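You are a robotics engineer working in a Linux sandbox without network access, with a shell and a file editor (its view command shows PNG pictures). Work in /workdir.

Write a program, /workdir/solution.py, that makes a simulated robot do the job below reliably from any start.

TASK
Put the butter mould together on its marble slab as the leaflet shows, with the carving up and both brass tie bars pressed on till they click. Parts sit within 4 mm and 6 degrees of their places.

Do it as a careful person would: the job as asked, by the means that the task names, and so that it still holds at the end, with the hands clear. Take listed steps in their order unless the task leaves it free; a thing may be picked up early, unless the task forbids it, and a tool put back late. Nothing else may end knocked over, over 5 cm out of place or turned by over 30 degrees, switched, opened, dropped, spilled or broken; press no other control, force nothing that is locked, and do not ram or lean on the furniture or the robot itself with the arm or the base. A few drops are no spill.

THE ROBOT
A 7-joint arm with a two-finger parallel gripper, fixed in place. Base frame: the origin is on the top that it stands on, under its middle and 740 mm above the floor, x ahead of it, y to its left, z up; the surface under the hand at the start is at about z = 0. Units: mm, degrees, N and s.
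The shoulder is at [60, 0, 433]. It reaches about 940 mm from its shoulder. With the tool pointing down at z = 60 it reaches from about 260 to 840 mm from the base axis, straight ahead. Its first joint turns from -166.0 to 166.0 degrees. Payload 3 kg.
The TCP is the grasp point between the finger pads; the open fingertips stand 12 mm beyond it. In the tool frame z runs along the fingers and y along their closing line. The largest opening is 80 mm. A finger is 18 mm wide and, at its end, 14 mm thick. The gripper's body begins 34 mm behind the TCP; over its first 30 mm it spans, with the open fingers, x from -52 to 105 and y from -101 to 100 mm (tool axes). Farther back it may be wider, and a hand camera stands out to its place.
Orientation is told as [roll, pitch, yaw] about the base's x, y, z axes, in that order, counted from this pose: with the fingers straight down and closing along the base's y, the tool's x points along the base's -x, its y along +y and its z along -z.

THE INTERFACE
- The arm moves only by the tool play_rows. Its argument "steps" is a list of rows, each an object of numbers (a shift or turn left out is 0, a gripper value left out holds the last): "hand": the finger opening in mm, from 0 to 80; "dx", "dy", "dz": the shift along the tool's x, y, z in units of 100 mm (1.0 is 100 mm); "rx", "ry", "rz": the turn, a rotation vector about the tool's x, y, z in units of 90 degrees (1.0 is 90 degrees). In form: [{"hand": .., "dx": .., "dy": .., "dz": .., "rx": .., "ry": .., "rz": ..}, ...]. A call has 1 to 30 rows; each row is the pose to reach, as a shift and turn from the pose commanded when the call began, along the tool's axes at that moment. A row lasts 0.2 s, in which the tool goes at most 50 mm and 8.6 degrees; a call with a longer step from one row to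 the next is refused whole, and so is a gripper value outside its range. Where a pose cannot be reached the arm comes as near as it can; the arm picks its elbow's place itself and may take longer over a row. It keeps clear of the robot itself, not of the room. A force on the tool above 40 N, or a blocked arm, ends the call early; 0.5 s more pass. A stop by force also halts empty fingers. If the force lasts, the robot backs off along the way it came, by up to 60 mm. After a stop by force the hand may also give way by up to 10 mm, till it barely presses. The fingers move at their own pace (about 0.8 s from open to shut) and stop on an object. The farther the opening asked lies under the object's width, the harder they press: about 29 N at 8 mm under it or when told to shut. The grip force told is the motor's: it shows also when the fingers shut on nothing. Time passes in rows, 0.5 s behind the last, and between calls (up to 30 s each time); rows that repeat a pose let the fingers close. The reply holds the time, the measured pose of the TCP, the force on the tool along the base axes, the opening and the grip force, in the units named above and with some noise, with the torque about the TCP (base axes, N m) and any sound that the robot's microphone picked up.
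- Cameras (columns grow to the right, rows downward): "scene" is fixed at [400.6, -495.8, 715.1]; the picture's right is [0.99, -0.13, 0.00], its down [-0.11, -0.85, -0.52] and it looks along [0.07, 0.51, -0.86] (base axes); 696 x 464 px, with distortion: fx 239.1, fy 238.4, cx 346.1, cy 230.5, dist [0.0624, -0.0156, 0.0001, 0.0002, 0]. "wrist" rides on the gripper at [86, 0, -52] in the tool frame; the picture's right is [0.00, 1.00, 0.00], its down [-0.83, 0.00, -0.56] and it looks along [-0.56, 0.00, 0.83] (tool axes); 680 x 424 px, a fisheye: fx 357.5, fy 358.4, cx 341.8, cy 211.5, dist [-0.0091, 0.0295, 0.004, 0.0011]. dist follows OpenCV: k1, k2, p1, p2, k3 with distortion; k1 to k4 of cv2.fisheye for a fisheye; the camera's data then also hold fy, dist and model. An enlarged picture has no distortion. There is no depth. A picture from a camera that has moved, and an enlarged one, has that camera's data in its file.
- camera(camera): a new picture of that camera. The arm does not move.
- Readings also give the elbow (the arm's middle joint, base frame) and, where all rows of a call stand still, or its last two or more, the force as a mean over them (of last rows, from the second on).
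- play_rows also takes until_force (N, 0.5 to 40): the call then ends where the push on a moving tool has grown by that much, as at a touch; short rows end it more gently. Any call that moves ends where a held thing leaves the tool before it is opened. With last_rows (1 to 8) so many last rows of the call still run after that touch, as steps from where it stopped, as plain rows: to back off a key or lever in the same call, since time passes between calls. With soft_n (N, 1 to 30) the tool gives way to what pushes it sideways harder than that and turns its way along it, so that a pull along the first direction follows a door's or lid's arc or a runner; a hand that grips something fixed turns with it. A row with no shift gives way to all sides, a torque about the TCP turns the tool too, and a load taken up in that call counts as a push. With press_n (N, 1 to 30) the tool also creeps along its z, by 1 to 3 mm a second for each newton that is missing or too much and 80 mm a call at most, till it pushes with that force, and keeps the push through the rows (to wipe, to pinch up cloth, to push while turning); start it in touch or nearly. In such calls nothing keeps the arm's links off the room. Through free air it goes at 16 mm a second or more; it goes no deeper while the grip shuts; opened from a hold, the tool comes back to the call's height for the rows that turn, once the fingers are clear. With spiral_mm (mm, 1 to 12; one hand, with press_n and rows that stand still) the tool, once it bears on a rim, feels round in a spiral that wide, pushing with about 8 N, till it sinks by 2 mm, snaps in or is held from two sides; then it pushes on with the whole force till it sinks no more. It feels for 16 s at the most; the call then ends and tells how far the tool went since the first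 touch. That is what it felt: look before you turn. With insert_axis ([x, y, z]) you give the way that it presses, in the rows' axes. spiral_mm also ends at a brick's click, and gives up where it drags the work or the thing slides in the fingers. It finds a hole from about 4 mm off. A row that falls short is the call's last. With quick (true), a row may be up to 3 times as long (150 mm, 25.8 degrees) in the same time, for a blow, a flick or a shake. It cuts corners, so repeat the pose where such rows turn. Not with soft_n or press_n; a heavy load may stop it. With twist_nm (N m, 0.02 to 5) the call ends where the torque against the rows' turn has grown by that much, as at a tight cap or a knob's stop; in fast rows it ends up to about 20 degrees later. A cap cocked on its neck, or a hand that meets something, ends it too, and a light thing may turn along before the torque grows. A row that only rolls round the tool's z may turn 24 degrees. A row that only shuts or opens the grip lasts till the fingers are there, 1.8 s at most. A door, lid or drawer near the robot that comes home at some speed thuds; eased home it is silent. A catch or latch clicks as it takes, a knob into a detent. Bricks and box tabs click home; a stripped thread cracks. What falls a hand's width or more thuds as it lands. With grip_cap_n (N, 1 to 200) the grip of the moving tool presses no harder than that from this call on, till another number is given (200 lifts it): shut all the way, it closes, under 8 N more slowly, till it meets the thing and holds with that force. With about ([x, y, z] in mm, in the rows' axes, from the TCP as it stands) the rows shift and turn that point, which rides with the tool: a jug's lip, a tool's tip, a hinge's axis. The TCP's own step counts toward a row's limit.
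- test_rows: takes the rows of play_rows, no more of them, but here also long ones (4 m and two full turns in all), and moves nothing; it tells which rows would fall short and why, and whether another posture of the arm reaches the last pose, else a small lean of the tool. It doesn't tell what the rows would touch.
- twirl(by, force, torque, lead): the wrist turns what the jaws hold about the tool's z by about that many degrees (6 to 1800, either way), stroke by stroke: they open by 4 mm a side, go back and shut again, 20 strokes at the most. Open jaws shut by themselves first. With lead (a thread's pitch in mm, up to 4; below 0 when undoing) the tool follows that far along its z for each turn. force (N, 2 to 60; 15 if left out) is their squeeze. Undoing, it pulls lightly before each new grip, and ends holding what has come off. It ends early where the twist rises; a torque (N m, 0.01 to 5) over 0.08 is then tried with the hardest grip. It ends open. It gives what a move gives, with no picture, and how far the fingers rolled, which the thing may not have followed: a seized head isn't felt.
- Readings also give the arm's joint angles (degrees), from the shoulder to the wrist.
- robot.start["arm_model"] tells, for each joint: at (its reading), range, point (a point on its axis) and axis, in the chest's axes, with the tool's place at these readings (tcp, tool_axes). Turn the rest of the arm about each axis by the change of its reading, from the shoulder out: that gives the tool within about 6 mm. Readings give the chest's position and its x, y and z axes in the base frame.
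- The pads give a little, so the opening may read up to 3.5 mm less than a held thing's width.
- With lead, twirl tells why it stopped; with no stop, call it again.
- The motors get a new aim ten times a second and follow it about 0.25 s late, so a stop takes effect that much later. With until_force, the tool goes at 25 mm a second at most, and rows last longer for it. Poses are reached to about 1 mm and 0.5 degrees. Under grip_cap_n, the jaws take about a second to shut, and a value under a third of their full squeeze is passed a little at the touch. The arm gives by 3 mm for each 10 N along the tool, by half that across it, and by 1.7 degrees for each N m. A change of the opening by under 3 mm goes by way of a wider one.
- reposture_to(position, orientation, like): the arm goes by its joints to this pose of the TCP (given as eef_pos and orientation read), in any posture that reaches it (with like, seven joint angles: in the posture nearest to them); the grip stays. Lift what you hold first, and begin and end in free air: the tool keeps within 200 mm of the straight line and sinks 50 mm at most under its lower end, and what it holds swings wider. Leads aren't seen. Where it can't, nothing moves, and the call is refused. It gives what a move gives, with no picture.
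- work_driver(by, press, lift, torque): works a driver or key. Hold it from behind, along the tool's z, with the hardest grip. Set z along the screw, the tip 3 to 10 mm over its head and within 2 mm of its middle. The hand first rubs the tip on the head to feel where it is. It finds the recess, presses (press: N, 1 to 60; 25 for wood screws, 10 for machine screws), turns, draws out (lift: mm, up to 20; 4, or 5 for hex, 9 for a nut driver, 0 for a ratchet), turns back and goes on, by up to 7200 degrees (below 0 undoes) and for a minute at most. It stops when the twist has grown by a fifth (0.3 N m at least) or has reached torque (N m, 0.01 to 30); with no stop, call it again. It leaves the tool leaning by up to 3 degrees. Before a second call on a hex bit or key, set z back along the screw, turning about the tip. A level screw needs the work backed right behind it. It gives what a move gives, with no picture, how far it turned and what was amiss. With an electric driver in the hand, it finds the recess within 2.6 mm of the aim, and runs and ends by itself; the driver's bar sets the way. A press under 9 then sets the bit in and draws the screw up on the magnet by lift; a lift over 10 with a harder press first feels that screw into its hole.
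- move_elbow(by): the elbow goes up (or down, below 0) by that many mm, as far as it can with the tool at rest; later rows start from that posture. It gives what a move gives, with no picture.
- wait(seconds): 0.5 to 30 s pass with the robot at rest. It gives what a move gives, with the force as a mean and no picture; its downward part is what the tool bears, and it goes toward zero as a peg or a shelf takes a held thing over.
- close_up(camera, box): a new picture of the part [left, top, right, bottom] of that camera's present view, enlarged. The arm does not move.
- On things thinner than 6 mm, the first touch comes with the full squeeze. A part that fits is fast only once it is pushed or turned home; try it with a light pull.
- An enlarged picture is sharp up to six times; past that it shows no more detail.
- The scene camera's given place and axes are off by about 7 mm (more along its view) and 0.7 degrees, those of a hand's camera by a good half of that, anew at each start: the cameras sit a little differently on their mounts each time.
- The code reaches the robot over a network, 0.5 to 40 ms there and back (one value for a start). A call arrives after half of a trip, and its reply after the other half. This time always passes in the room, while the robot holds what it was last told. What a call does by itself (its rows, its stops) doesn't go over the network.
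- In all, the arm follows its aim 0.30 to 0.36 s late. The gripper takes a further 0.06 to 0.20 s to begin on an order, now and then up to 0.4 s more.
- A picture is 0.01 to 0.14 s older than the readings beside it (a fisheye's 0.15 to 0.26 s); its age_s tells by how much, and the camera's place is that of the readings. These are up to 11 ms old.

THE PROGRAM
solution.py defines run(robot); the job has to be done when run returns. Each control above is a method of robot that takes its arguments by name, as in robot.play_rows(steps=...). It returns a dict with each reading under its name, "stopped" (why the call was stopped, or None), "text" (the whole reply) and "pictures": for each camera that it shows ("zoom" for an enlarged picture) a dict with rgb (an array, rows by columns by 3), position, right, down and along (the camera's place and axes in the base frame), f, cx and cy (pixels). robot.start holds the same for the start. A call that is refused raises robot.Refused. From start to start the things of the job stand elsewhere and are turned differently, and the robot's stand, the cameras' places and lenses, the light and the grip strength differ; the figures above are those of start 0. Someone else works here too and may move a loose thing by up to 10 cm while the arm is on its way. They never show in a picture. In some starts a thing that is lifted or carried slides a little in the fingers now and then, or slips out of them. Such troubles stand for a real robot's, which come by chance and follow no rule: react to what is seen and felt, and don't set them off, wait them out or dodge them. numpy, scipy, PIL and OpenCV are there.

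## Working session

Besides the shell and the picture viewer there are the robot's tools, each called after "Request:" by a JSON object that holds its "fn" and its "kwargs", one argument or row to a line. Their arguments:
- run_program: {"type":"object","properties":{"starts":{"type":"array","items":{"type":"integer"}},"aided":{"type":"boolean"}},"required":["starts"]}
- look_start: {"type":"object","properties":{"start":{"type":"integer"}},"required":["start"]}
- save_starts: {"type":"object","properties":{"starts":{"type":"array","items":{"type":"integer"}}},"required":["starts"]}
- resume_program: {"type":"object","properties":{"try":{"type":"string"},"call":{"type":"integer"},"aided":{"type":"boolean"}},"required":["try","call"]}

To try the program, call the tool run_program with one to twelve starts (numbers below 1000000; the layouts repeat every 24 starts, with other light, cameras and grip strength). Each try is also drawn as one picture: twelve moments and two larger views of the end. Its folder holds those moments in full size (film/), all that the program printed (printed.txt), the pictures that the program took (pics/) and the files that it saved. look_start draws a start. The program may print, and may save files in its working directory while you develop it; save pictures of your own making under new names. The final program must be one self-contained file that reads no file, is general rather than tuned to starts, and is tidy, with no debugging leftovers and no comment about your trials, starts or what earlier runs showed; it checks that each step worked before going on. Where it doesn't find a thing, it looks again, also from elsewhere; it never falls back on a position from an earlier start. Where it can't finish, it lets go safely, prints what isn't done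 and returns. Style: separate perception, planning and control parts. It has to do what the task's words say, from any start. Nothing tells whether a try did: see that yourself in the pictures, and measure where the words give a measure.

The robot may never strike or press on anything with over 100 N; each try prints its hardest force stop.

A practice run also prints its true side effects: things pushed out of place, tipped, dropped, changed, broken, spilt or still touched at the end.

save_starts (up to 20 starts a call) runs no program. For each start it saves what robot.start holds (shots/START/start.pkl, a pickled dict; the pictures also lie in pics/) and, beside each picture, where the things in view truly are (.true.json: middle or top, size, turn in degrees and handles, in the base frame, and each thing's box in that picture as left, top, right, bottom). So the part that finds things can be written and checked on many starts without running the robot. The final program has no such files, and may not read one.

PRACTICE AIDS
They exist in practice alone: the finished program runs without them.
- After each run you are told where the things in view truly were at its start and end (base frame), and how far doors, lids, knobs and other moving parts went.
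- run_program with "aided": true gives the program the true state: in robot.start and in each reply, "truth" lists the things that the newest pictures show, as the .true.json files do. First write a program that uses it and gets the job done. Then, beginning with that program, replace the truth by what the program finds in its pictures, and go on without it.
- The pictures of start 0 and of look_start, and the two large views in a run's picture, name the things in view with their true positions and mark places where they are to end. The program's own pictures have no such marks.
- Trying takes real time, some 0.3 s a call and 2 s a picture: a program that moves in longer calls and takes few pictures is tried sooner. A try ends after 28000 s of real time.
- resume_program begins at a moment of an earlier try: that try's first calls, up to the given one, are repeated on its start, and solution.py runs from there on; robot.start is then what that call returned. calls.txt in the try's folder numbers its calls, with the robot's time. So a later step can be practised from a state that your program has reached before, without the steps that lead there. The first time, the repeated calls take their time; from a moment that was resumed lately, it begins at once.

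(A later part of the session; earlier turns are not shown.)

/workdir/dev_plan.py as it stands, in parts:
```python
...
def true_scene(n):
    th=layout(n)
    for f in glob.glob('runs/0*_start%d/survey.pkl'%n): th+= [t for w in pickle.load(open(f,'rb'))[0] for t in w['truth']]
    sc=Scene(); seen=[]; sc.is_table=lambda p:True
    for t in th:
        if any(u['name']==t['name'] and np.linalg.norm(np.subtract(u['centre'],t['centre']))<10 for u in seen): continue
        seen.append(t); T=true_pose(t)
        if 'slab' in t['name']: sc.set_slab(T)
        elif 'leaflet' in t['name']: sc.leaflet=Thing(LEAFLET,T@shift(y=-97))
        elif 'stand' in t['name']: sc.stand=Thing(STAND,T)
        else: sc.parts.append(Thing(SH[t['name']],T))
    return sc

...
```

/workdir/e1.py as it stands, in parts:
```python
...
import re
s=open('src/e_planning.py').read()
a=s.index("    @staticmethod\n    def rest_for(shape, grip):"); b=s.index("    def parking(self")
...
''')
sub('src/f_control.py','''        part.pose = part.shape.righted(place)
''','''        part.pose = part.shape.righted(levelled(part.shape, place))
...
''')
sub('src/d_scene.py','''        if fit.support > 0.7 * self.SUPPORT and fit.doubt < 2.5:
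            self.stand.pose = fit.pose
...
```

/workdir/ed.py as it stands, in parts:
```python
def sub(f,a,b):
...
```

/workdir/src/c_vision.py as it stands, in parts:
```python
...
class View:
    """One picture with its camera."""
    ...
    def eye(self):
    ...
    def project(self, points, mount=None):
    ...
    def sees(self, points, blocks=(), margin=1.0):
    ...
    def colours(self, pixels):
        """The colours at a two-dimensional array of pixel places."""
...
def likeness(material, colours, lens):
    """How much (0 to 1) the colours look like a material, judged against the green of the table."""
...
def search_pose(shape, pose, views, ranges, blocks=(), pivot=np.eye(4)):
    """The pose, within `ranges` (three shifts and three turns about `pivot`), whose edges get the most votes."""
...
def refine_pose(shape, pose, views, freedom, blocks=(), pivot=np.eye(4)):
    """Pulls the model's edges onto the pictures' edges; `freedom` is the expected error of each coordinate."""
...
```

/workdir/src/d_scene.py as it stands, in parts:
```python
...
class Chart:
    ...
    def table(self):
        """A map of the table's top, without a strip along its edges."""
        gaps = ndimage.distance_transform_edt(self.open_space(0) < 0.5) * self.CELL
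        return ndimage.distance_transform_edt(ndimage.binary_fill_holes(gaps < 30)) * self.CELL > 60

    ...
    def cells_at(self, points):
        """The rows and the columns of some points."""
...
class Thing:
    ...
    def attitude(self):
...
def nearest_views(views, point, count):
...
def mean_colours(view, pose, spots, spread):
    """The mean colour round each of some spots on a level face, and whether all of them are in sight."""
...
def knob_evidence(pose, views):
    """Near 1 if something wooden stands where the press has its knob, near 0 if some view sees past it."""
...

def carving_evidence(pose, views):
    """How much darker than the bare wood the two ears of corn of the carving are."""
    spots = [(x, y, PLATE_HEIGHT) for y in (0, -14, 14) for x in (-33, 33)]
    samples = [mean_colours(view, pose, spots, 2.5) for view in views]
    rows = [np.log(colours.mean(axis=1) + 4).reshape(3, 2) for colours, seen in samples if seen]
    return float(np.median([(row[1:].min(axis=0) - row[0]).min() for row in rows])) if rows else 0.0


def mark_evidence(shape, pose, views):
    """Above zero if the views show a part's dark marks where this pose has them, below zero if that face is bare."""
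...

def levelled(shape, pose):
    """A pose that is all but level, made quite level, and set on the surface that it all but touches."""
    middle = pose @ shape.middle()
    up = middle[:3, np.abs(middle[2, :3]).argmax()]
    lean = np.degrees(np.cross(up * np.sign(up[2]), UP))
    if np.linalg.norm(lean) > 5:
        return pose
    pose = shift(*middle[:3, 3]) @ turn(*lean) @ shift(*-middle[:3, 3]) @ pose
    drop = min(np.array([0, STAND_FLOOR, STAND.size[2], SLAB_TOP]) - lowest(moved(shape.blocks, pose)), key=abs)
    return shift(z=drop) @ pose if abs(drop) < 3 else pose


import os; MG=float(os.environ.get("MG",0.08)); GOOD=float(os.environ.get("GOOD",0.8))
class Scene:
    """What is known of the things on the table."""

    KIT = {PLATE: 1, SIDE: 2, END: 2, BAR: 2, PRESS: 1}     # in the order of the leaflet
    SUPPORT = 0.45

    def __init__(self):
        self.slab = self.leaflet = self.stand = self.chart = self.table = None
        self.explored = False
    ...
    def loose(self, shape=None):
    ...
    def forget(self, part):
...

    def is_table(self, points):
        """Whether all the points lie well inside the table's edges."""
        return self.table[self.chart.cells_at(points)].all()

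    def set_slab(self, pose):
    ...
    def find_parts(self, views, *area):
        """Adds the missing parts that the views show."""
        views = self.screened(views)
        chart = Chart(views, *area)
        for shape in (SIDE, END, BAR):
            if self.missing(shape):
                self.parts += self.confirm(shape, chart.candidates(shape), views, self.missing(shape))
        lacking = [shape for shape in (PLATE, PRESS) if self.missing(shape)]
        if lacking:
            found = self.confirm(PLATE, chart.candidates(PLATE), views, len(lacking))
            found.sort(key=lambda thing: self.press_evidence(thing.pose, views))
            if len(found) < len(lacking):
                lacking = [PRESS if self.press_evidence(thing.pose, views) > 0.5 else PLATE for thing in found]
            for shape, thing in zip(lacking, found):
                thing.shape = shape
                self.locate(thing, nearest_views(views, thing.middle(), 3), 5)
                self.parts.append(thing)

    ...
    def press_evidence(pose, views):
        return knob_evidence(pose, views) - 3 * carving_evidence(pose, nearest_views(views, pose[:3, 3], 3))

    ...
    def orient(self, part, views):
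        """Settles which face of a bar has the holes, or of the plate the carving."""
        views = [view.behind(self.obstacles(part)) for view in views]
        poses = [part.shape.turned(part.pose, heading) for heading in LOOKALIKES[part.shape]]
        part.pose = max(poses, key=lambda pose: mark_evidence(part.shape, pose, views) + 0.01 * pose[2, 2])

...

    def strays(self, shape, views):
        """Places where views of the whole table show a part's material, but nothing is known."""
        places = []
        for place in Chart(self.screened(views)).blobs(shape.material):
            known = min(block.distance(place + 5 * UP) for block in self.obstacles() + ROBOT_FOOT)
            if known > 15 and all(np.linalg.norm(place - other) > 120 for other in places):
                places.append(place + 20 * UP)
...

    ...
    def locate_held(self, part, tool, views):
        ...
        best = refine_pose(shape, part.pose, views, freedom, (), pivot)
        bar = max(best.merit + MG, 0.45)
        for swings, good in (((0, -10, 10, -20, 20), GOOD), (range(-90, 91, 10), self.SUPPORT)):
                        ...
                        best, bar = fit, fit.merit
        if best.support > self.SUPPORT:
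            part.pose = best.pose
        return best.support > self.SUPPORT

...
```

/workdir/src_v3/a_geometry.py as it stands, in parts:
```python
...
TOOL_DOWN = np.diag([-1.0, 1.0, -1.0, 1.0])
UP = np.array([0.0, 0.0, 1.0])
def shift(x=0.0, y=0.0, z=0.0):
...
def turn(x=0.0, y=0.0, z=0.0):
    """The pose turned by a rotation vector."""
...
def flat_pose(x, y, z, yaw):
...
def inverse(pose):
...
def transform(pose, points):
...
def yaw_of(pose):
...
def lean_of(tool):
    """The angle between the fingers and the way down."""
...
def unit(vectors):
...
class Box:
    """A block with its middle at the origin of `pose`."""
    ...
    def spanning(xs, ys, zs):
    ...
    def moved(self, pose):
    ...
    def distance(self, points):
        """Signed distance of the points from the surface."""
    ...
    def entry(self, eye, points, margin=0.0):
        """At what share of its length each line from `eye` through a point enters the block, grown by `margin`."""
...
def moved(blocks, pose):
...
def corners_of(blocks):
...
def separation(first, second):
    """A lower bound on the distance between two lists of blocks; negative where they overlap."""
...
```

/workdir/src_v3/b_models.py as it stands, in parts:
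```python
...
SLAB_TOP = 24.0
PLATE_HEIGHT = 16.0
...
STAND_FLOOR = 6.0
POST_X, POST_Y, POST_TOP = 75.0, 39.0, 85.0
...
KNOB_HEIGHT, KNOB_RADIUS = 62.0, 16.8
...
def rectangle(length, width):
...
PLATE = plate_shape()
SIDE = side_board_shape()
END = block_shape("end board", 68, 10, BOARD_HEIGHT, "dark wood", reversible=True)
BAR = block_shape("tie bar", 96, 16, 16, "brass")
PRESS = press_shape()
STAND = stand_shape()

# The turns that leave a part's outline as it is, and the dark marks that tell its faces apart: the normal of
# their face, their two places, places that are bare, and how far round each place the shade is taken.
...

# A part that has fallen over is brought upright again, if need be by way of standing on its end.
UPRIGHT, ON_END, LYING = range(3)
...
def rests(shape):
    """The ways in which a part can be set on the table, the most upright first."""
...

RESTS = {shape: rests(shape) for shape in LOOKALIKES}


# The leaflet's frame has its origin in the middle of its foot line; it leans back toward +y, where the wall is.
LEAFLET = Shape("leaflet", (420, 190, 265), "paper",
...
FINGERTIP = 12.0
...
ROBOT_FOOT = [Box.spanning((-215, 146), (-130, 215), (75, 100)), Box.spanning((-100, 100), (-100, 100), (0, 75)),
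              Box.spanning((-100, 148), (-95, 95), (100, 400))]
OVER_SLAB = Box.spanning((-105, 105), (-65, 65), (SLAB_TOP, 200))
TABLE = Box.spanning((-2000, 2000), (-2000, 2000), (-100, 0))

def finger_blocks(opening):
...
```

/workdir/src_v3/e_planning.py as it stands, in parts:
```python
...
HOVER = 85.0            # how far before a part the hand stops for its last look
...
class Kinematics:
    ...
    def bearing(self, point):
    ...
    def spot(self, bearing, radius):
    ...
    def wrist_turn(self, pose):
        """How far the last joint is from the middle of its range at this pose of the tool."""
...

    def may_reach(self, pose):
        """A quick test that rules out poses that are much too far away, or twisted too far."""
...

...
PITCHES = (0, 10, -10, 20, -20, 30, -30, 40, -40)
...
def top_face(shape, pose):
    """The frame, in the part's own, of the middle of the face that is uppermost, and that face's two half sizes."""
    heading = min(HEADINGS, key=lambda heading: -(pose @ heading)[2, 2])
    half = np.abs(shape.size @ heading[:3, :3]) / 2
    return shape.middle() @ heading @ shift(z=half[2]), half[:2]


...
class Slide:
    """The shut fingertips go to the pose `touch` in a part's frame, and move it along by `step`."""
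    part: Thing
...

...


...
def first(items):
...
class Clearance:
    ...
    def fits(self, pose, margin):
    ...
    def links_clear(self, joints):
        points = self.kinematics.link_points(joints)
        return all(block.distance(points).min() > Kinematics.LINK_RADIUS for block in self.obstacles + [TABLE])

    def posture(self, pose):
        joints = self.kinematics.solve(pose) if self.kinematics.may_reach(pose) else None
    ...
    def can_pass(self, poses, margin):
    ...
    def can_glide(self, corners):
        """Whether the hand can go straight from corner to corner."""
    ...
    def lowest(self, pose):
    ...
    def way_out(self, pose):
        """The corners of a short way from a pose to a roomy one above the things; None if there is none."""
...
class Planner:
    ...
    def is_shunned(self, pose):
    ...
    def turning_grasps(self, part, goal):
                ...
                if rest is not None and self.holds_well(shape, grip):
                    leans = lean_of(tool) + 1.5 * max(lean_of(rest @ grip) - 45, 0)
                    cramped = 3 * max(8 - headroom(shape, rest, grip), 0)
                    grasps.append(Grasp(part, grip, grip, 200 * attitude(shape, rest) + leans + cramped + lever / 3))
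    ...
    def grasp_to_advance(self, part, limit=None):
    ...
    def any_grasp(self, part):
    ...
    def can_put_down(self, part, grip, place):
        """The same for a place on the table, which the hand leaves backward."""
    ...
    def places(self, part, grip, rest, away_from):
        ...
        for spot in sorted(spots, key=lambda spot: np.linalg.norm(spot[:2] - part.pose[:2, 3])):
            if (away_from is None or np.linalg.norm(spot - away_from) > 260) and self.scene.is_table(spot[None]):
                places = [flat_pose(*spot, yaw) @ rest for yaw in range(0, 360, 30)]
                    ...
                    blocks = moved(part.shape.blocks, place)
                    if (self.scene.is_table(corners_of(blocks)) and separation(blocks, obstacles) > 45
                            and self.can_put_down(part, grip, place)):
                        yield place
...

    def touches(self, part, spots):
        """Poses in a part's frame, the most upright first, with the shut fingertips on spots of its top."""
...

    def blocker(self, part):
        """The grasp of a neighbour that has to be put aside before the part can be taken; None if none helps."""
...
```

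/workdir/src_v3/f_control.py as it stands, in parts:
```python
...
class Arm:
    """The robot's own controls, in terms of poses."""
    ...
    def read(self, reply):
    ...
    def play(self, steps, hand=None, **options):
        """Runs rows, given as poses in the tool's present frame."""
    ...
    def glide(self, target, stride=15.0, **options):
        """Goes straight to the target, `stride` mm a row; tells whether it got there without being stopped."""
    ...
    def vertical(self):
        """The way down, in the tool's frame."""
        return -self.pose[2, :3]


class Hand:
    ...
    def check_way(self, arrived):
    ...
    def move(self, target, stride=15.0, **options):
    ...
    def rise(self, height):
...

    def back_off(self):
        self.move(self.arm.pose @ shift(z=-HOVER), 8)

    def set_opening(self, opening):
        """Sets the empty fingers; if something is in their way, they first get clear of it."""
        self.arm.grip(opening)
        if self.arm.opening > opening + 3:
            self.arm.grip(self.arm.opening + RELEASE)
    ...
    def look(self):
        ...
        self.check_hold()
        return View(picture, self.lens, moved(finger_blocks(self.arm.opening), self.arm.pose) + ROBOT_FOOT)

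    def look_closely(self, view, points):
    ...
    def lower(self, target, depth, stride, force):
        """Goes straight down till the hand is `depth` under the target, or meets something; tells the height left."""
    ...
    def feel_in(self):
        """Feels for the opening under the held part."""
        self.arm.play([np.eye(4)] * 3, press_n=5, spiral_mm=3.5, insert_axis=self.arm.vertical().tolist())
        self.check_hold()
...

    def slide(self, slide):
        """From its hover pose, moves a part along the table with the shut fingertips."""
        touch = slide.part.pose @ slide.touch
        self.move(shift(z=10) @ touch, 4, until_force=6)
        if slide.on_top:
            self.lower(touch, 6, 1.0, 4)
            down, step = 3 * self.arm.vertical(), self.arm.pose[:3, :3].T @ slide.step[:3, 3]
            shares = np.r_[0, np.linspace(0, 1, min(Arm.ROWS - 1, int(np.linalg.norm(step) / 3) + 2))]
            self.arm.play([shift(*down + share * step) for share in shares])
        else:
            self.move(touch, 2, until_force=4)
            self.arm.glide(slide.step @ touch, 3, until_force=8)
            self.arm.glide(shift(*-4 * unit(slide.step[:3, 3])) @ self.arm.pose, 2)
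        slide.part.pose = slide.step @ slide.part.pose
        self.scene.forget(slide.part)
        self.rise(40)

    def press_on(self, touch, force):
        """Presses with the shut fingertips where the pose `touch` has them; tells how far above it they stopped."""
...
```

View /workdir/v/a.png

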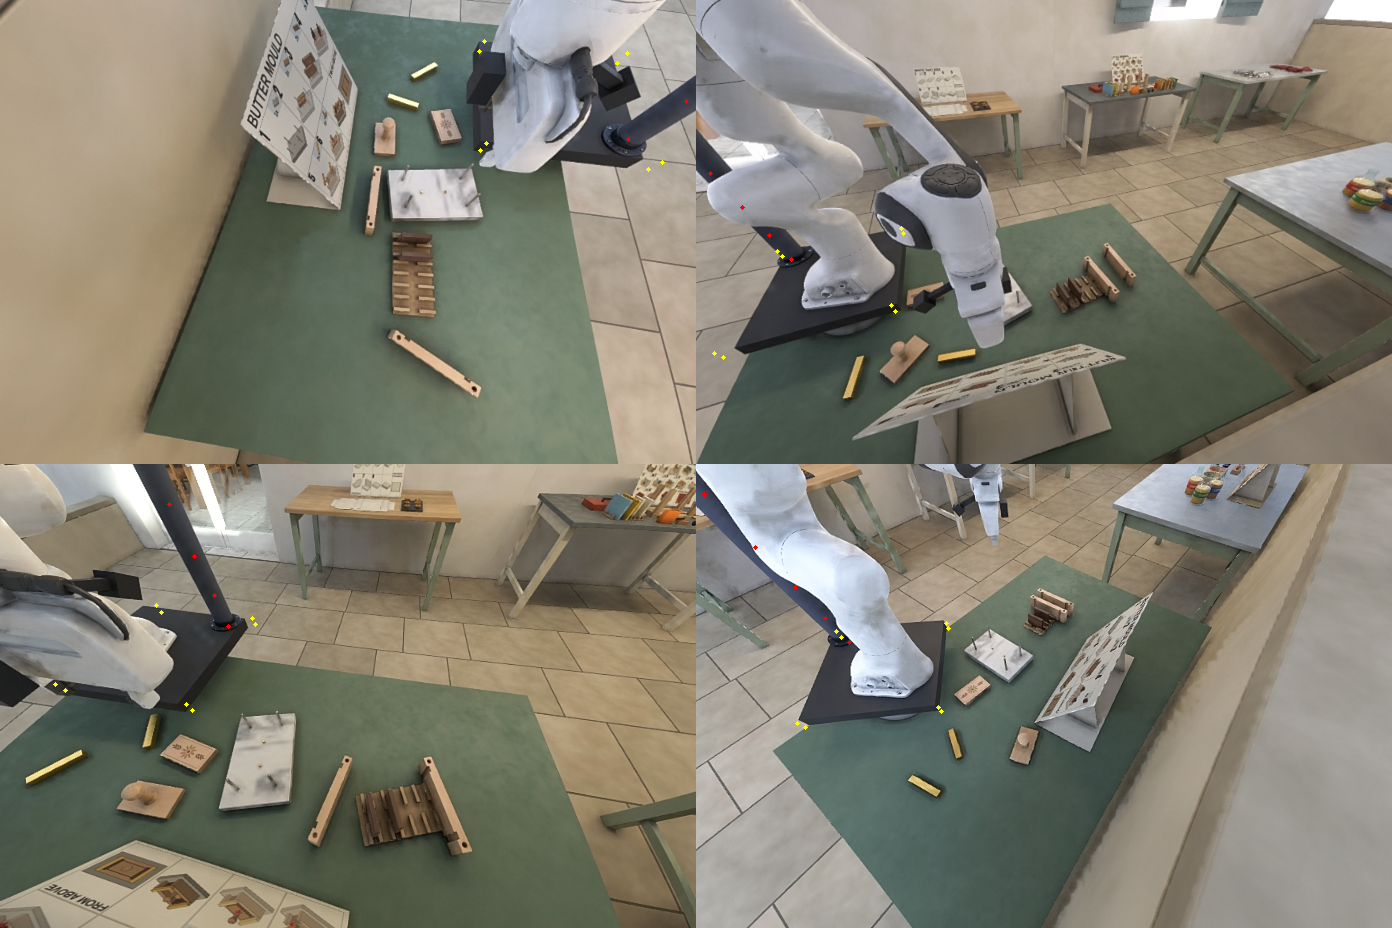

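```bash
cd /workdir && export OMP_NUM_THREADS=1 OPENBLAS_NUM_THREADS=1; python3 - <<'E'
from ed import sub
import re
def cut(path,start,end,new):
    s=open(path).read(); i=s.index(start); j=s.index(end,i); open(path,'w').write(s[:i]+new+s[j:])
# ---- models
cut('src/b_models.py',"# The turns that leave a part's outline","# A part that has fallen over",'''# The turns that leave a part's outline as it is, but tell in its grooves, its carving or its holes.
LOOKALIKES = {SIDE: [turn(), turn(z=180)], END: [turn()], PRESS: [turn()], PLATE: [turn(), turn(x=180)],
              BAR: [turn(x=roll) for roll in (0, 90, 180, 270)]}

''')
sub('src/b_models.py','''              Box.spanning((-100, 148), (-95, 95), (100, 400))]
''','''              Box.spanning((-100, 148), (-95, 95), (100, 400))]
MAST = Box.spanning((-205, -110), (110, 200), (100, 1200))
''')
sub('src/b_models.py','''RESTS = {shape: rests(shape) for shape in LOOKALIKES}


''','''RESTS = {shape: rests(shape) for shape in LOOKALIKES}

''')
# ---- scene
sub('src/d_scene.py','import os; MG=float(os.environ.get("MG",0.08)); GOOD=float(os.environ.get("GOOD",0.8))\n','')
cut('src/d_scene.py',"def carving_evidence","def levelled",'''def facing(views, pose, normal):
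    """The views that look at a face of a part from its front."""
    return [view for view in views if unit(transform(inverse(pose), view.eye())) @ normal > 0.3]


def carving_evidence(pose, views):
    """Above zero if the top of a plate at this pose shows the dark flower and ears of corn, below zero if not."""
    spots = [(x, y, PLATE_HEIGHT) for x, y in [(-33, 0), (0, 0), (33, 0)] + rectangle(66, 28)]
    samples = [mean_colours(view, pose, spots, 2.5) for view in facing(views, pose, UP)]
    shades = [np.log(colours.mean(axis=1) + 4) for colours, seen in samples if seen]
    return np.median([shade[3:].min() - shade[:3].max() for shade in shades]) - 0.06 if shades else 0.0


def hole_evidence(pose, views):
    """Above zero if the underside of a bar at this pose shows its two holes, dark or glinting; below zero if not."""
    strips = [[(middle + x, y, 0) for x in range(-6, 7)] for middle in (-POST_Y, POST_Y, -24, 24) for y in (-2, 0, 2)]
    points, contrasts = transform(pose, strips), []
    for view in facing(views, pose, -UP):
        if view.sees(points).all():
            shades = np.log(view.colours(view.project(points)).mean(axis=2) + 15)
            unevenness = shades.std(axis=1).reshape(2, -1).mean(axis=1)
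            contrasts.append(unevenness[0] - unevenness[1])
    return np.mean(contrasts) - 0.025 if contrasts else 0.0


MARKS = {PLATE: carving_evidence, BAR: hole_evidence}


def squared(shape, pose):
    """The pose after the least turn about a part's middle that makes one of its faces level, and that turn's angle."""
    middle = pose @ shape.middle()
    up = middle[:3, np.abs(middle[2, :3]).argmax()]
    lean = unit(np.cross(up * np.sign(up[2]), UP)) * np.degrees(np.arccos(min(abs(up[2]), 1)))
    return shift(*middle[:3, 3]) @ turn(*lean) @ shift(*-middle[:3, 3]) @ pose, np.linalg.norm(lean)


''')
cut('src/d_scene.py','''    middle = pose @ shape.middle()
    up = middle[:3, np.abs(middle[2, :3]).argmax()]
    lean = np.degrees(np.cross''',"class Scene:",'''    level, lean = squared(shape, pose)
    drop = min(np.array([0, STAND_FLOOR, STAND.size[2], SLAB_TOP]) - lowest(moved(shape.blocks, level)), key=abs)
    return pose if lean > 4 else shift(z=drop * (abs(drop) < 3)) @ level


''')
sub('src/d_scene.py','key=lambda pose: mark_evidence(part.shape, pose, views) + 0.01 * pose[2, 2])','key=lambda pose: MARKS[part.shape](pose, views) + 0.005 * pose[2, 2])')
sub('src/d_scene.py','''        return knob_evidence(pose, views) - 3 * carving_evidence(pose, nearest_views(views, pose[:3, 3], 3))''','''        return knob_evidence(pose, views) - 3 * carving_evidence(pose, nearest_views(views, pose[:3, 3], 3))''')
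sub('src/d_scene.py','self.press_evidence(thing.pose, views) > 0.5','self.press_evidence(thing.pose, views) > 0.65')
sub('src/d_scene.py','''        """A map of the table's top, without a strip along its edges."""''','''        """A map of how far inside the table's edges each cell lies."""''')
sub('src/d_scene.py','''ndimage.binary_fill_holes(gaps < 30)) * self.CELL > 60''','''ndimage.binary_fill_holes(gaps < 30)) * self.CELL - 30''')
sub('src/d_scene.py','''    def is_table(self, points):
        """Whether all the points lie well inside the table's edges."""
        return self.table[self.chart.cells_at(points)].all()
''','''    def table_margin(self, points):
        """How far inside the table's edges the outermost of the points lies."""
        return self.table[self.chart.cells_at(points)].min()
''')
sub('src/d_scene.py','''    def strays(self, shape, views):''','''    def check_parts(self, view, *without):
        """Forgets the loose parts in whose places a view shows the bare table."""
        for part in self.loose():
            core = part.shape.middle() @ np.diag(np.r_[np.maximum(np.array(part.shape.size) / 2 - 8, 0), 1])
            points = transform(part.pose @ core, list(itertools.product((-1, -0.5, 0, 0.5, 1), repeat=3)))
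            seen = view.sees(points, margin=5) & (np.linalg.norm(points - view.eye(), axis=1) < 330)
            bare = likeness("table", view.colours(view.project(points[None])), view.lens)[0]
            if part not in without and (bare * seen).mean() > 0.25:
                self.forget(part)

    def strays(self, shape, views):''')
cut('src/d_scene.py',"        bar = max(best.merit + MG","        if best.support > self.SUPPORT:\n            part.pose",'''        bar = max(best.merit + 0.06, self.SUPPORT)
        for swings, good in (((0, -10, 10, -20, 20), 0.85), (range(-90, 91, 10), self.SUPPORT)):
            for swing in swings if min(best.merit + good / 3, best.support, best.merit / good * 0.85 + 1 - good / 0.85) < good else ():
                pass
''')
cut('src/d_scene.py',"        bar = max(best.merit + 0.06","        if best.support > self.SUPPORT:\n            part.pose",'''        bar = max(best.merit + 0.06, self.SUPPORT)
        for swing in sorted(range(-90, 91, 10), key=abs):
            start = tool @ turn(y=swing) @ held
            sinks = (start @ shape.middle())[2, 3] < part.middle()[2] + 1
            if best.merit < 0.85 if abs(swing) <= 20 else sinks and best.support < 0.55:
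                start = search_pose(shape, start, views, (11, 6 * knob, 8, 0, 6, 6 * knob), (), pivot)
                fit = refine_pose(shape, start, views, freedom, (), pivot)
                if fit.merit > bar + abs(swing) / 300 and fit.support > 0.5 and fit.count > 30:
                    best, bar = fit, fit.merit
''')
# ---- planning
sub('src/e_planning.py','''for block in self.obstacles + [TABLE])

    def posture''','''for block in self.obstacles + [TABLE, MAST])

    def posture''')
sub('src/e_planning.py','''> 260) and self.scene.is_table(spot[None]):''','''> 260) and self.scene.table_margin(spot[None]) > 30:''')
sub('src/e_planning.py','''                    if (self.scene.is_table(corners_of(blocks)) and separation(blocks, obstacles) > 45
                            and self.can_put_down(part, grip, place)):''','''                    if (self.kinematics.side_lean(place @ grip) < 20 and separation(blocks, obstacles) > 45
                            and self.scene.table_margin(corners_of(blocks)) > 30
                            and self.can_put_down(part, grip, place)):''')
sub('src/e_planning.py','''    def may_reach(self, pose):''','''    def side_lean(self, pose):
        """How far the fingers lean out of the arm's plane; the whole arm has to twist for that."""
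        return np.degrees(np.arcsin(abs(pose[:3, 2] @ turn(z=self.bearing(pose[:3, 3]))[:3, 1])))

    def may_reach(self, pose):''')
cut('src/e_planning.py',"    def touches(self, part, spots):","    def blocker(self, part):",'''    def fingertip_poses(self, points, yaws):
        """Poses of the tool with the edge of the shut fingertips at one of the points, the most upright first."""
        poses = [(abs(pitch) + np.linalg.norm(point - points[0]) / 4,
                  flat_pose(*point, yaw) @ turn(y=pitch) @ TOOL_DOWN @ shift(9 * np.sign(pitch), 0, -FINGERTIP))
                 for point, pitch, yaw in itertools.product(points, PITCHES, yaws)]
        poses.sort(key=lambda entry: entry[0] + self.kinematics.wrist_turn(entry[1]) / 30)
        return (pose for _, pose in poses if self.kinematics.may_reach(pose) and not self.is_shunned(pose))

    def touches(self, part, spots):
        """The poses at which the shut fingertips can press on one of some spots of a part's top."""
        clearance, crowded = self.clearance(0, part), self.clearance(0)
        points = transform(part.pose @ top_face(part.shape, part.pose)[0], [(x, y, 0) for x, y in spots])
        for touch in self.fingertip_poses(points, yaw_of(part.pose) + np.arange(0, 360, 15)):
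            path = [shift(z=height) @ touch for height in (-3, 12, 40)]
            if crowded.fits(path[1], 0.5) and clearance.can_pass(path, 2.0) and crowded.way_out(path[-1]):
                yield touch

    def freedom(self, part, pose, obstacles):
        """How easy a part at this pose would be to grasp: its room, less for lying too far out or too far in."""
        blocks, middle = moved(part.shape.blocks, pose), (pose @ part.shape.middle())[:3, 3]
        radius = np.linalg.norm((middle - self.kinematics.shoulder)[:2])
        overhead = min(block.distance(middle * (1, 1, 0) + 180 * UP) for block in obstacles)
        return (min(separation(blocks, obstacles), 45) + 0.3 * min(overhead, 170)
                - 0.4 * max(radius - 680, 300 - radius, 0) - max(30 - self.scene.table_margin(corners_of(blocks)), 0))

    def shifts(self, part):
        """The level shifts of a part that nothing is in the way of and that leave it freer, the best first."""
        obstacles, blocks = self.scene.obstacles(part) + ROBOT_FOOT, part.blocks()
        flat, _ = squared(part.shape, part.pose)
        flat = shift(z=-lowest(moved(part.shape.blocks, flat))) @ flat
        along = (flat @ top_face(part.shape, flat)[0])[:3, 0]
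        now, squeeze, shifts = self.freedom(part, flat, obstacles), min(separation(blocks, obstacles), 0) - 2, []
        for heading, distances in itertools.product(np.arange(0, 360, 22.5), [range(15, 181, 15)]):
            for step in np.outer(distances, turn(z=heading)[:3, :3] @ along):
                if separation(moved(blocks, shift(*step)), obstacles) < squeeze:
                    break
                gain = self.freedom(part, shift(*step) @ flat, obstacles) - now
                if gain > 8 and np.linalg.norm(step) > 20:
                    shifts.append((gain - 0.06 * np.linalg.norm(step), step))
        return [step for _, step in sorted(shifts, key=lambda entry: -entry[0])]

    def drag(self, part, step, touches):
        """Draws a part along by one of the touches on its top, if it is squat enough not to tip over; else None."""
        face, half = top_face(part.shape, part.pose)
        face, clearance = part.pose @ face, self.clearance(0, part)
        footing = (half / np.maximum(np.abs(unit(step) @ face[:3, :2]), 1e-3)).min()
        if footing < 0.9 * np.abs(part.shape.size @ inverse(part.pose)[:3, :3] @ face[:3, 2]) / 2:
            return None
        for touch in touches:
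            end = shift(*step) @ touch
            if clearance.can_glide([shift(z=-3) @ touch, shift(z=-3) @ end, shift(z=40) @ end]):
                return Slide(part, inverse(part.pose) @ touch, step, True)
        return None

    def push(self, part, step):
        """Pushes a part along from behind, if it has a face square to the way; else None."""
        clearance, crowded, blocks, way = self.clearance(0, part), self.clearance(0), part.blocks(), unit(step)
        if np.abs(way @ squared(part.shape, part.pose)[0][:3, :3]).max() < 0.99:
            return None
        behind = part.middle() - way * ((part.middle() - corners_of(blocks[:1])) @ way).max()
        heights = (max(part.middle()[2] - 5, 3), corners_of(blocks[:1])[:, 2].max() - 6)
        points = np.array([(*behind[:2], height) for height in heights])
        for pose in self.fingertip_poses(points, np.degrees(np.arctan2(way[1], way[0])) + np.arange(0, 360, 90)):
            starts = (shift(*-back * way) @ pose for back in range(3, 100, 3))
            start = first(pose for pose in starts if separation(moved(clearance.fingers, pose), blocks) > 4)
            if start is not None and crowded.can_pass([start, shift(z=40) @ start], 1.0):
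                end = shift(*step) @ start
                if clearance.can_glide([start, end, shift(z=40) @ end]) and crowded.way_out(shift(z=40) @ start):
                    return Slide(part, inverse(part.pose) @ start, step, False)
        return None

    def slide(self, part):
        """A drag or a push that gets a part to where it is easier to grasp; None if there is none."""
        half = top_face(part.shape, part.pose)[1]
        spots = [(x * half[0], y * half[1]) for x in (0, 0.4, -0.4, 0.72, -0.72) for y in (0, 0.5, -0.5)]
        spots = [spot for spot in spots if (half - np.abs(spot)).min() > 4.9]
        touches = [] if part.shape.knob else list(itertools.islice(self.touches(part, spots), 8))
        return first(self.drag(part, step, touches) or self.push(part, step) for step in self.shifts(part)[:60])

    def way_to_take(self, part):
        """A grasp or a slide that gets a part nearer to being built in; None if there is none."""
        return self.grasp_to_advance(part) or self.any_grasp(part) or self.slide(part)

''')
sub('src/e_planning.py','''    half = np.abs(shape.size @ heading[:3, :3]) / 2
    return shape.middle() @ heading @ shift(z=half[2]), half[:2]''','''    half = np.abs(shape.size @ heading[:3, :3]) / 2
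    top = KNOB_HEIGHT + 12.5 - half[2] if shape.knob and attitude(shape, pose) == UPRIGHT else half[2]
    return shape.middle() @ heading @ shift(z=top), half[:2]''')
sub('src/e_planning.py','''                    leans = lean_of(tool) + 1.5 * max(lean_of(rest @ grip) - 45, 0)
''','''                    leans = lean_of(tool) + self.kinematics.side_lean(tool) / 2 + 1.5 * max(lean_of(rest @ grip) - 45, 0)
''')
sub('src/e_planning.py','''and move it along by `step`."""''','''and move it along by the vector `step`."""''')
# ---- control
cut('src/f_control.py',"    def back_off(self):","    def set_opening",'''    def back_off(self):
        """Draws the open hand back from a part; if the arm cannot go that way, upward."""
        start = self.arm.pose
        ways = (start @ shift(z=-HOVER), shift(z=HOVER) @ start @ shift(z=-HOVER / 2), shift(z=1.5 * HOVER) @ start)
        self.check_way(any(self.arm.glide(target, 8) for target in ways))

''')
cut('src/f_control.py',"    def slide(self, slide):","    def press_on",'''    def slide(self, slide):
        """From its hover pose, moves a part along the table with the shut fingertips."""
        part, touch = slide.part, slide.part.pose @ slide.touch
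        self.move(shift(z=15) @ touch, 4, until_force=6)
        if slide.on_top:
            self.lower(touch, 8, 1.0, 4)
            step = self.arm.pose[:3, :3].T @ slide.step
            shares = np.r_[0, np.linspace(0, 1, min(Arm.ROWS - 1, int(np.linalg.norm(step) / 3) + 2))]
            self.arm.play([shift(*share * step) for share in shares], press_n=10, insert_axis=self.arm.vertical())
        else:
            self.move(touch, 2, until_force=4)
            self.arm.glide(shift(*slide.step) @ touch, 3, until_force=8)
            self.arm.glide(shift(*-4 * unit(slide.step)) @ self.arm.pose, 2)
        part.pose = shift(*(self.arm.pose - touch)[:2, 3]) @ part.pose
        self.scene.forget(part)
        self.rise(40)

''')
sub('src/f_control.py','''        return -self.pose[2, :3]
''','''        return (-self.pose[2, :3]).tolist()
''')
sub('src/f_control.py','insert_axis=self.arm.vertical().tolist())','insert_axis=self.arm.vertical())')
sub('src/f_control.py','''        return View(picture, self.lens, moved(finger_blocks(self.arm.opening), self.arm.pose) + ROBOT_FOOT)
''','''        view = View(picture, self.lens, moved(finger_blocks(self.arm.opening), self.arm.pose) + ROBOT_FOOT)
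        self.scene.check_parts(view, self.held)
        return view
''')
E
sed -i 's/sc.is_table=lambda p:True/sc.table_margin=lambda p:100/' dev_plan.py; grep -n "is_table\|mark_evidence" *.py src/*.py | grep -v "^solution"
```

```text
dbg.py:102:    print('     orient',['%.2f'%mark_evidence(a[0].shape,a[0].shape.turned(b,h),[v.behind(self.obstacles(a[0])) for v in a[1]]) for h in LOOKALIKES[a[0].shape]],'up',(a[0].pose[2,:3]*100).round())
e1.py:10:            if (away_from is None or np.linalg.norm(spot - away_from) > 260) and self.scene.is_table(spot[None]):
e1.py:14:                    if (self.scene.is_table(corners_of(blocks)) and separation(blocks, obstacles) > 45
e1.py:93:            if min(room) < -2 or room[-1] < 35 or not self.scene.is_table(corners_of(sweep[-1])):
t9.py:5:    sc,h=scene_of(l); sc.is_table=lambda p:True; P=Planner(K,sc)
```

```bash
cd /workdir && ls && wc -l src/*.py && cat build.sh && cat src/g_job.py
```

```text
build.sh
cal.pkl
colstat.py
dbg.py
dev.py
dev_col.py
dev_det.py
dev_dims.py
dev_dims2.py
dev_fall.py
dev_fit0.py
dev_fit1.py
dev_held.py
dev_looks.py
dev_maps.py
dev_maps2.py
dev_plan.py
dev_press.py
dev_press2.py
dev_probe.py
dev_reach.py
dev_reg.py
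dev_right.py
dev_route.py
dev_touch.py
dev_truth.py
dev_why.py
drop.py
e1.py
ed.py
explore_survey.py
kin0.py
lg.sh
lib0.py
mont.py
phys1.py
pics
probe1.py
probe2.py
runs
shots
showsurvey.py
solution.py
src
src_v1
src_v2
src_v3
start0
summ.py
t1.py
t10.py
t11.py
t12.py
t13.py
t2.py
t3.py
t4.py
t5.py
t6.py
t7.py
t8.py
t9.py
tr.sh
v
   164 src/a_geometry.py
   189 src/b_models.py
   328 src/c_vision.py
   192 src/ca_fallen.py
   466 src/d_scene.py
   603 src/e_planning.py
   311 src/f_control.py
   295 src/g_job.py
  2548 total
#!/bin/bash
# build.sh [extra dev files]
cd /workdir; LC_ALL=C; export LC_ALL
cat $(ls src/*.py | sort) "$@" > solution.py && (cd /tmp && python3 -c "import sys; sys.path.insert(0,'/workdir'); import solution") && wc -l solution.py


# ======================================================================================
# The job
# ======================================================================================


class Job:
    PATIENCE = 30       # moves that may be made without getting a further part in

    def __init__(self, robot):
        self.scene = Scene()
        self.planner = Planner(Kinematics(robot.start), self.scene)
        self.hand = Hand(robot, self.scene, self.planner)
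        self.arm = self.hand.arm
        self.surveys = self.searches = 0
        self.keep_clear = None      # the place of a part whose neighbour is being put aside
        self.stuck = False          # whether a part in the mould has withstood pressing

    @contextmanager
    def heading_for(self, pose):
        """If the steps toward a pose of the tool fail, another way will be planned the next time."""
        try:
            yield
        except Trouble as trouble:
            if not isinstance(trouble, Slip):
                self.planner.shunned.append(pose)
            raise

    # ---- finding things

    def survey(self):
        """Views of the whole table, from other places each time."""
        poses = list(self.planner.survey_poses((0, 9, -9, 18, -18)[self.surveys % 5]))
        self.surveys += 1
        if gap(self.arm.pose, poses[0])[0] > gap(self.arm.pose, poses[3])[0]:
            poses = poses[3::-1] + poses[:3:-1]
        return [self.hand.look_from(pose) for pose in poses if self.hand.clearance().way_out(pose)]

    def views_round(self, target, distance, swerves, pitches=itertools.repeat(10)):
        views = [self.hand.look_at(target, distance, swerve, pitch) for swerve, pitch in zip(swerves, pitches)]
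        return [view for view in views if view is not None]

    def explore(self):
        """Finds the things, and learns the camera's errors on the slab."""
        if self.arm.pose[2, 3] < 380:
            self.hand.move(shift(z=400 - self.arm.pose[2, 3]) @ self.arm.pose, 40)
        views = self.survey()
        self.hand.lens.learn_table(views)
        self.scene.find_room(views)
        if not self.scene.find_slab(views):
            raise Trouble("the slab was not found")
        self.calibrate()
        self.scene.find_stand(views)
        if self.scene.stand:
            views += self.views_round(self.scene.stand.middle() + 20 * UP, 300, (-60, 60))
            self.scene.find_stand(views)
        self.scene.find_parts(views)
        self.scene.leads = [(shape, None) for shape in Scene.KIT for _ in range(self.scene.missing(shape))]
        self.scene.explored = True

    def calibrate(self):
        slab, views = self.scene.slab, []
        for distance, swerve, pitch in ((330, -90, 15), (400, 0, 30), (230, 0, 10), (330, 90, 15)):
            view = self.hand.look_at(slab.middle(), distance, swerve, pitch)
            if view is not None:
                views.append(self.hand.look_closely(view, corners_of(slab.blocks())))
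        fit = calibrate_mount(slab.pose, views) if views else Fit(slab.pose)
        if fit.support < Scene.SUPPORT:
            self.hand.lens.mount, self.scene.slab = np.zeros(6), None
            raise Trouble("the slab was not where it seemed to be")
        self.scene.set_slab(fit.pose)

    def search(self, shape, place):
        """Looks for a missing part: first round the place where it was last known, then all over the table."""
        if self.scene.missing(shape) and (place is None or not self.search_near(shape, place)):
            places = self.scene.strays(shape, self.survey())
            places += [thing.middle() for thing in (self.scene.stand, self.scene.slab) if thing is not None]
            if not any(self.search_near(shape, place) for place in places):
                print(f"No {shape.name} was found so far.")

    def search_near(self, shape, place):
        """Looks round a place, from other sides each time; tells whether the part was found."""
        swerves = np.array([-100, 0, 100]) + (0, 25, -25)[self.searches % 3]
        self.searches += 1
        views = self.views_round(place, 320, swerves, (0, -15, 0))
        if views and self.scene.stand:
            self.scene.follow_stand(views)
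        part = self.scene.find_fallen(shape, place, views) if views else None
        if part is None:
            return False
        if np.linalg.norm((part.middle() - place)[:2]) > 70 or part.attitude() != UPRIGHT or shape in MARKS:
            heading = yaw_of(part.pose) - self.planner.kinematics.bearing(part.middle())
            closer = self.views_round(part.middle(), 220, sorted(wrap(heading + np.array([-90, 90]))), (20, 20))
            self.scene.parts.remove(part)
            part = self.scene.find_fallen(shape, part.middle(), views + closer)
            if part is None:
                return False
            if shape in MARKS:
                self.scene.orient(part, views + closer)
        seat = self.planner.seat_under(part)
        self.scene.review(part, views)
        if seat is not None and shape is self.scene.next_shape() and not self.stuck:
            self.scene.build_in(part, seat)
            self.press_home(part)
        return True

    def find_mould(self):
        """Looks for the slab when it is not where it was."""
        views = self.views_round(self.scene.slab.middle(), 380, (-70, 0, 70))
        if not (self.scene.locate_mould(views) or self.scene.find_slab(views) or self.scene.find_slab(self.survey())):
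            raise Trouble("the slab was not found again")

    def sight(self, part, pose):
        """Goes to a pose near a part and looks; tells whether the part was about as expected."""
        before = part.pose
        if not self.scene.locate(part, [self.hand.look_from(pose)], 8):
            self.scene.forget(part)
            raise Trouble(f"the {part.shape.name} is no longer at its place")
        return is_near(before, part.pose, 15, 12)

    # ---- taking a part

    def fetch(self, shape):
        """Makes one move toward holding a part of this shape; what has fallen is seen to first."""
        parts = self.scene.loose(shape)
        parts = (list(filter(self.scene.on_slab, self.scene.loose()))
                 or [part for part in parts if part.attitude() != UPRIGHT] or parts)
        move = min(filter(None, map(self.planner.grasp_to_advance, parts)), key=lambda grasp: grasp.awkwardness, default=None)
        move, self.keep_clear = move or first(map(self.planner.way_to_take, parts)), None
        for part in parts:
            if move is None:
                move, self.keep_clear = self.planner.blocker(part), part.middle()
        if move is None:
            self.planner.shunned.clear()
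            self.scene.forget(parts[0])
            raise Trouble(f"the {parts[0].shape.name} cannot be reached")
        (self.take if isinstance(move, Grasp) else self.slide)(move)

    def take(self, grasp):
        self.hand.set_opening(grasp.opening())
        with self.heading_for(grasp.pick()):
            if self.sight(grasp.part, grasp.hover()) and self.planner.can_pick(grasp, margin=0.5):
                self.hand.take(grasp)
                self.stuck = False

    def slide(self, slide):
        self.hand.set_opening(0)
        with self.heading_for(slide.part.pose @ slide.touch):
            if self.sight(slide.part, slide.hover()):
                self.hand.slide(slide)

    def put_aside(self):
        """Sets the held part on the table, as upright as its grip allows."""
        hand, part = self.hand, self.hand.held
        place = self.planner.parking(part, hand.grip, self.keep_clear)
        if place is None:
            self.planner.shunned.clear()
            raise Trouble(f"there is no room to put the {part.shape.name} down")
        with self.heading_for(place @ hand.grip):
            grip = hand.grip
            hand.travel(shift(z=HOVER) @ place @ grip)
            hand.look_at_held()
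            if is_near(grip, hand.grip, 12, 8) and self.planner.can_put_down(part, hand.grip, place):
                hand.put_down(place)

    # ---- building a part in

    def line_up(self, seat):
        """Brings the held part just over the entry of its seat; tells whether its grip still allows that."""
        hand, part = self.hand, self.hand.held
        entry = HANDLING[part.shape].entry

        def gate():
            return shift(z=entry + GATE) @ self.scene.slab.pose @ seat

        for height in (30, 0, 0, 0):
            target = shift(z=height) @ gate() @ hand.grip
            if height and not hand.clearance().way_out(target):
                target = hand.clearance().way_out(gate() @ hand.grip)[-1]
            hand.travel(target)
            if not height:
                hand.settle(target, 0.5)
            if not self.scene.locate_mould([hand.look_at_held()]):
                self.find_mould()
                return False
            if not self.planner.can_set(part, hand.grip, self.scene.slab.pose @ seat, entry):
                return False
            if is_near(part.pose, gate(), 1.5, 1.0):
                break
        hand.settle(gate() @ hand.grip, 0.4)
        return True

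    def insert(self, seat):
        """Lowers the held part from the gate into its seat, and lets go of it."""
        hand, part = self.hand, self.hand.held
        entry, target = HANDLING[part.shape].entry, self.scene.slab.pose @ seat @ hand.grip
        gate, clicks = self.arm.pose, self.arm.clicks
        if hand.lower(shift(z=entry) @ target, 4, 0.9, 4) > -3 and self.arm.stopped:
            hand.feel_in()
        if hand.lower(target, 4, 1.5, 8) > 5:
            hand.feel_in()
            if hand.lower(target, 4, 1.5, 8) > 6:
                hand.move(gate, 4)
                raise Trouble(f"the {part.shape.name} did not go in")
        if part.shape is BAR:
            hand.lower(target, 12, 1.2, 22)
        height = (self.arm.pose - target)[2, 3]
        hand.let_go()
        self.scene.build_in(part, seat)
        part.fast = self.arm.clicks > clicks
        hand.rise(max(entry + GATE, 30))
        if abs(height) > 2 or not self.scene.is_home(part, [hand.look()]):
            self.press_home(part)

    def press_home(self, part):
        """Presses on a part in the mould, and feels whether it then stands at its proper height."""
        clicks = self.arm.clicks
        for x in HANDLING[part.shape].pressing:
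            touch = first(self.planner.touches(part, [(x, 0)]))
            if touch is not None and abs(self.hand.press_on(part.pose @ touch, 22)) > 3:
                self.stuck = True
                self.scene.forget(part)
                raise Trouble(f"the {part.shape.name} does not sit in its place")
        part.fast |= self.arm.clicks > clicks

    def install(self, shape):
        """Makes one move toward having a further part of this shape in the mould."""
        part = self.hand.held
        if part is None:
            return self.fetch(shape) if self.scene.loose(shape) else self.search(shape, None)
        seat = self.planner.seat_for(part, self.hand.grip) if part.shape is shape and self.keep_clear is None else None
        if seat is None:
            return self.put_aside()
        with self.heading_for(self.scene.slab.pose @ seat @ self.hand.grip):
            lined_up = self.line_up(seat)
        if lined_up:
            self.insert(seat)

    def inspect(self):
        """Looks the finished mould over from two sides, and presses on what seems to stand proud."""
        views = self.views_round(self.scene.slab.middle() + 50 * UP, 240, (-50, 50), (0, 0))
        for part in self.scene.built():
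            if not self.scene.is_home(part, views):
                self.press_home(part)

    # ---- the whole

    def assemble(self):
        """Tells whether the mould is finished."""
        moves = most = 0
        while moves < self.PATIENCE:
            moves += 1
            if len(self.scene.built()) > most:
                moves, most = 0, len(self.scene.built())
                self.planner.shunned.clear()
            try:
                if not self.scene.explored:
                    self.explore()
                elif self.scene.leads and self.hand.held is None:
                    self.search(*self.scene.leads[0])
                    del self.scene.leads[0]
                elif self.scene.next_shape() is not None:
                    self.install(self.scene.next_shape())
                else:
                    self.inspect()
                    return True
            except Trouble as trouble:
                print(f"Trying again: {trouble}")
        return False

    def withdraw(self):
        """Puts down what is still in the hand, and moves the hand clear of the things."""
        for _ in range(4):
            try:
                if self.hand.held is not None:
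                    self.put_aside()
                if self.hand.held is None:
                    return self.scene.slab and self.hand.look_at(self.scene.slab.middle(), 330)
            except Trouble as trouble:
                print(f"While withdrawing: {trouble}")

    def report(self, inspected):
        undone = [f"{count - len(self.scene.built(shape))} {shape.name} not in place"
                  for shape, count in Scene.KIT.items() if len(self.scene.built(shape)) < count]
        undone += ["no click heard from a tie bar" for bar in self.scene.built(BAR) if not bar.fast]
        undone += [] if inspected else ["the last check"]
        print("Not done: " + "; ".join(undone) if undone else "The butter mould is put together.")


def run(robot):
    job = Job(robot)
    inspected = job.assemble()
    job.withdraw()
    job.report(inspected)
```

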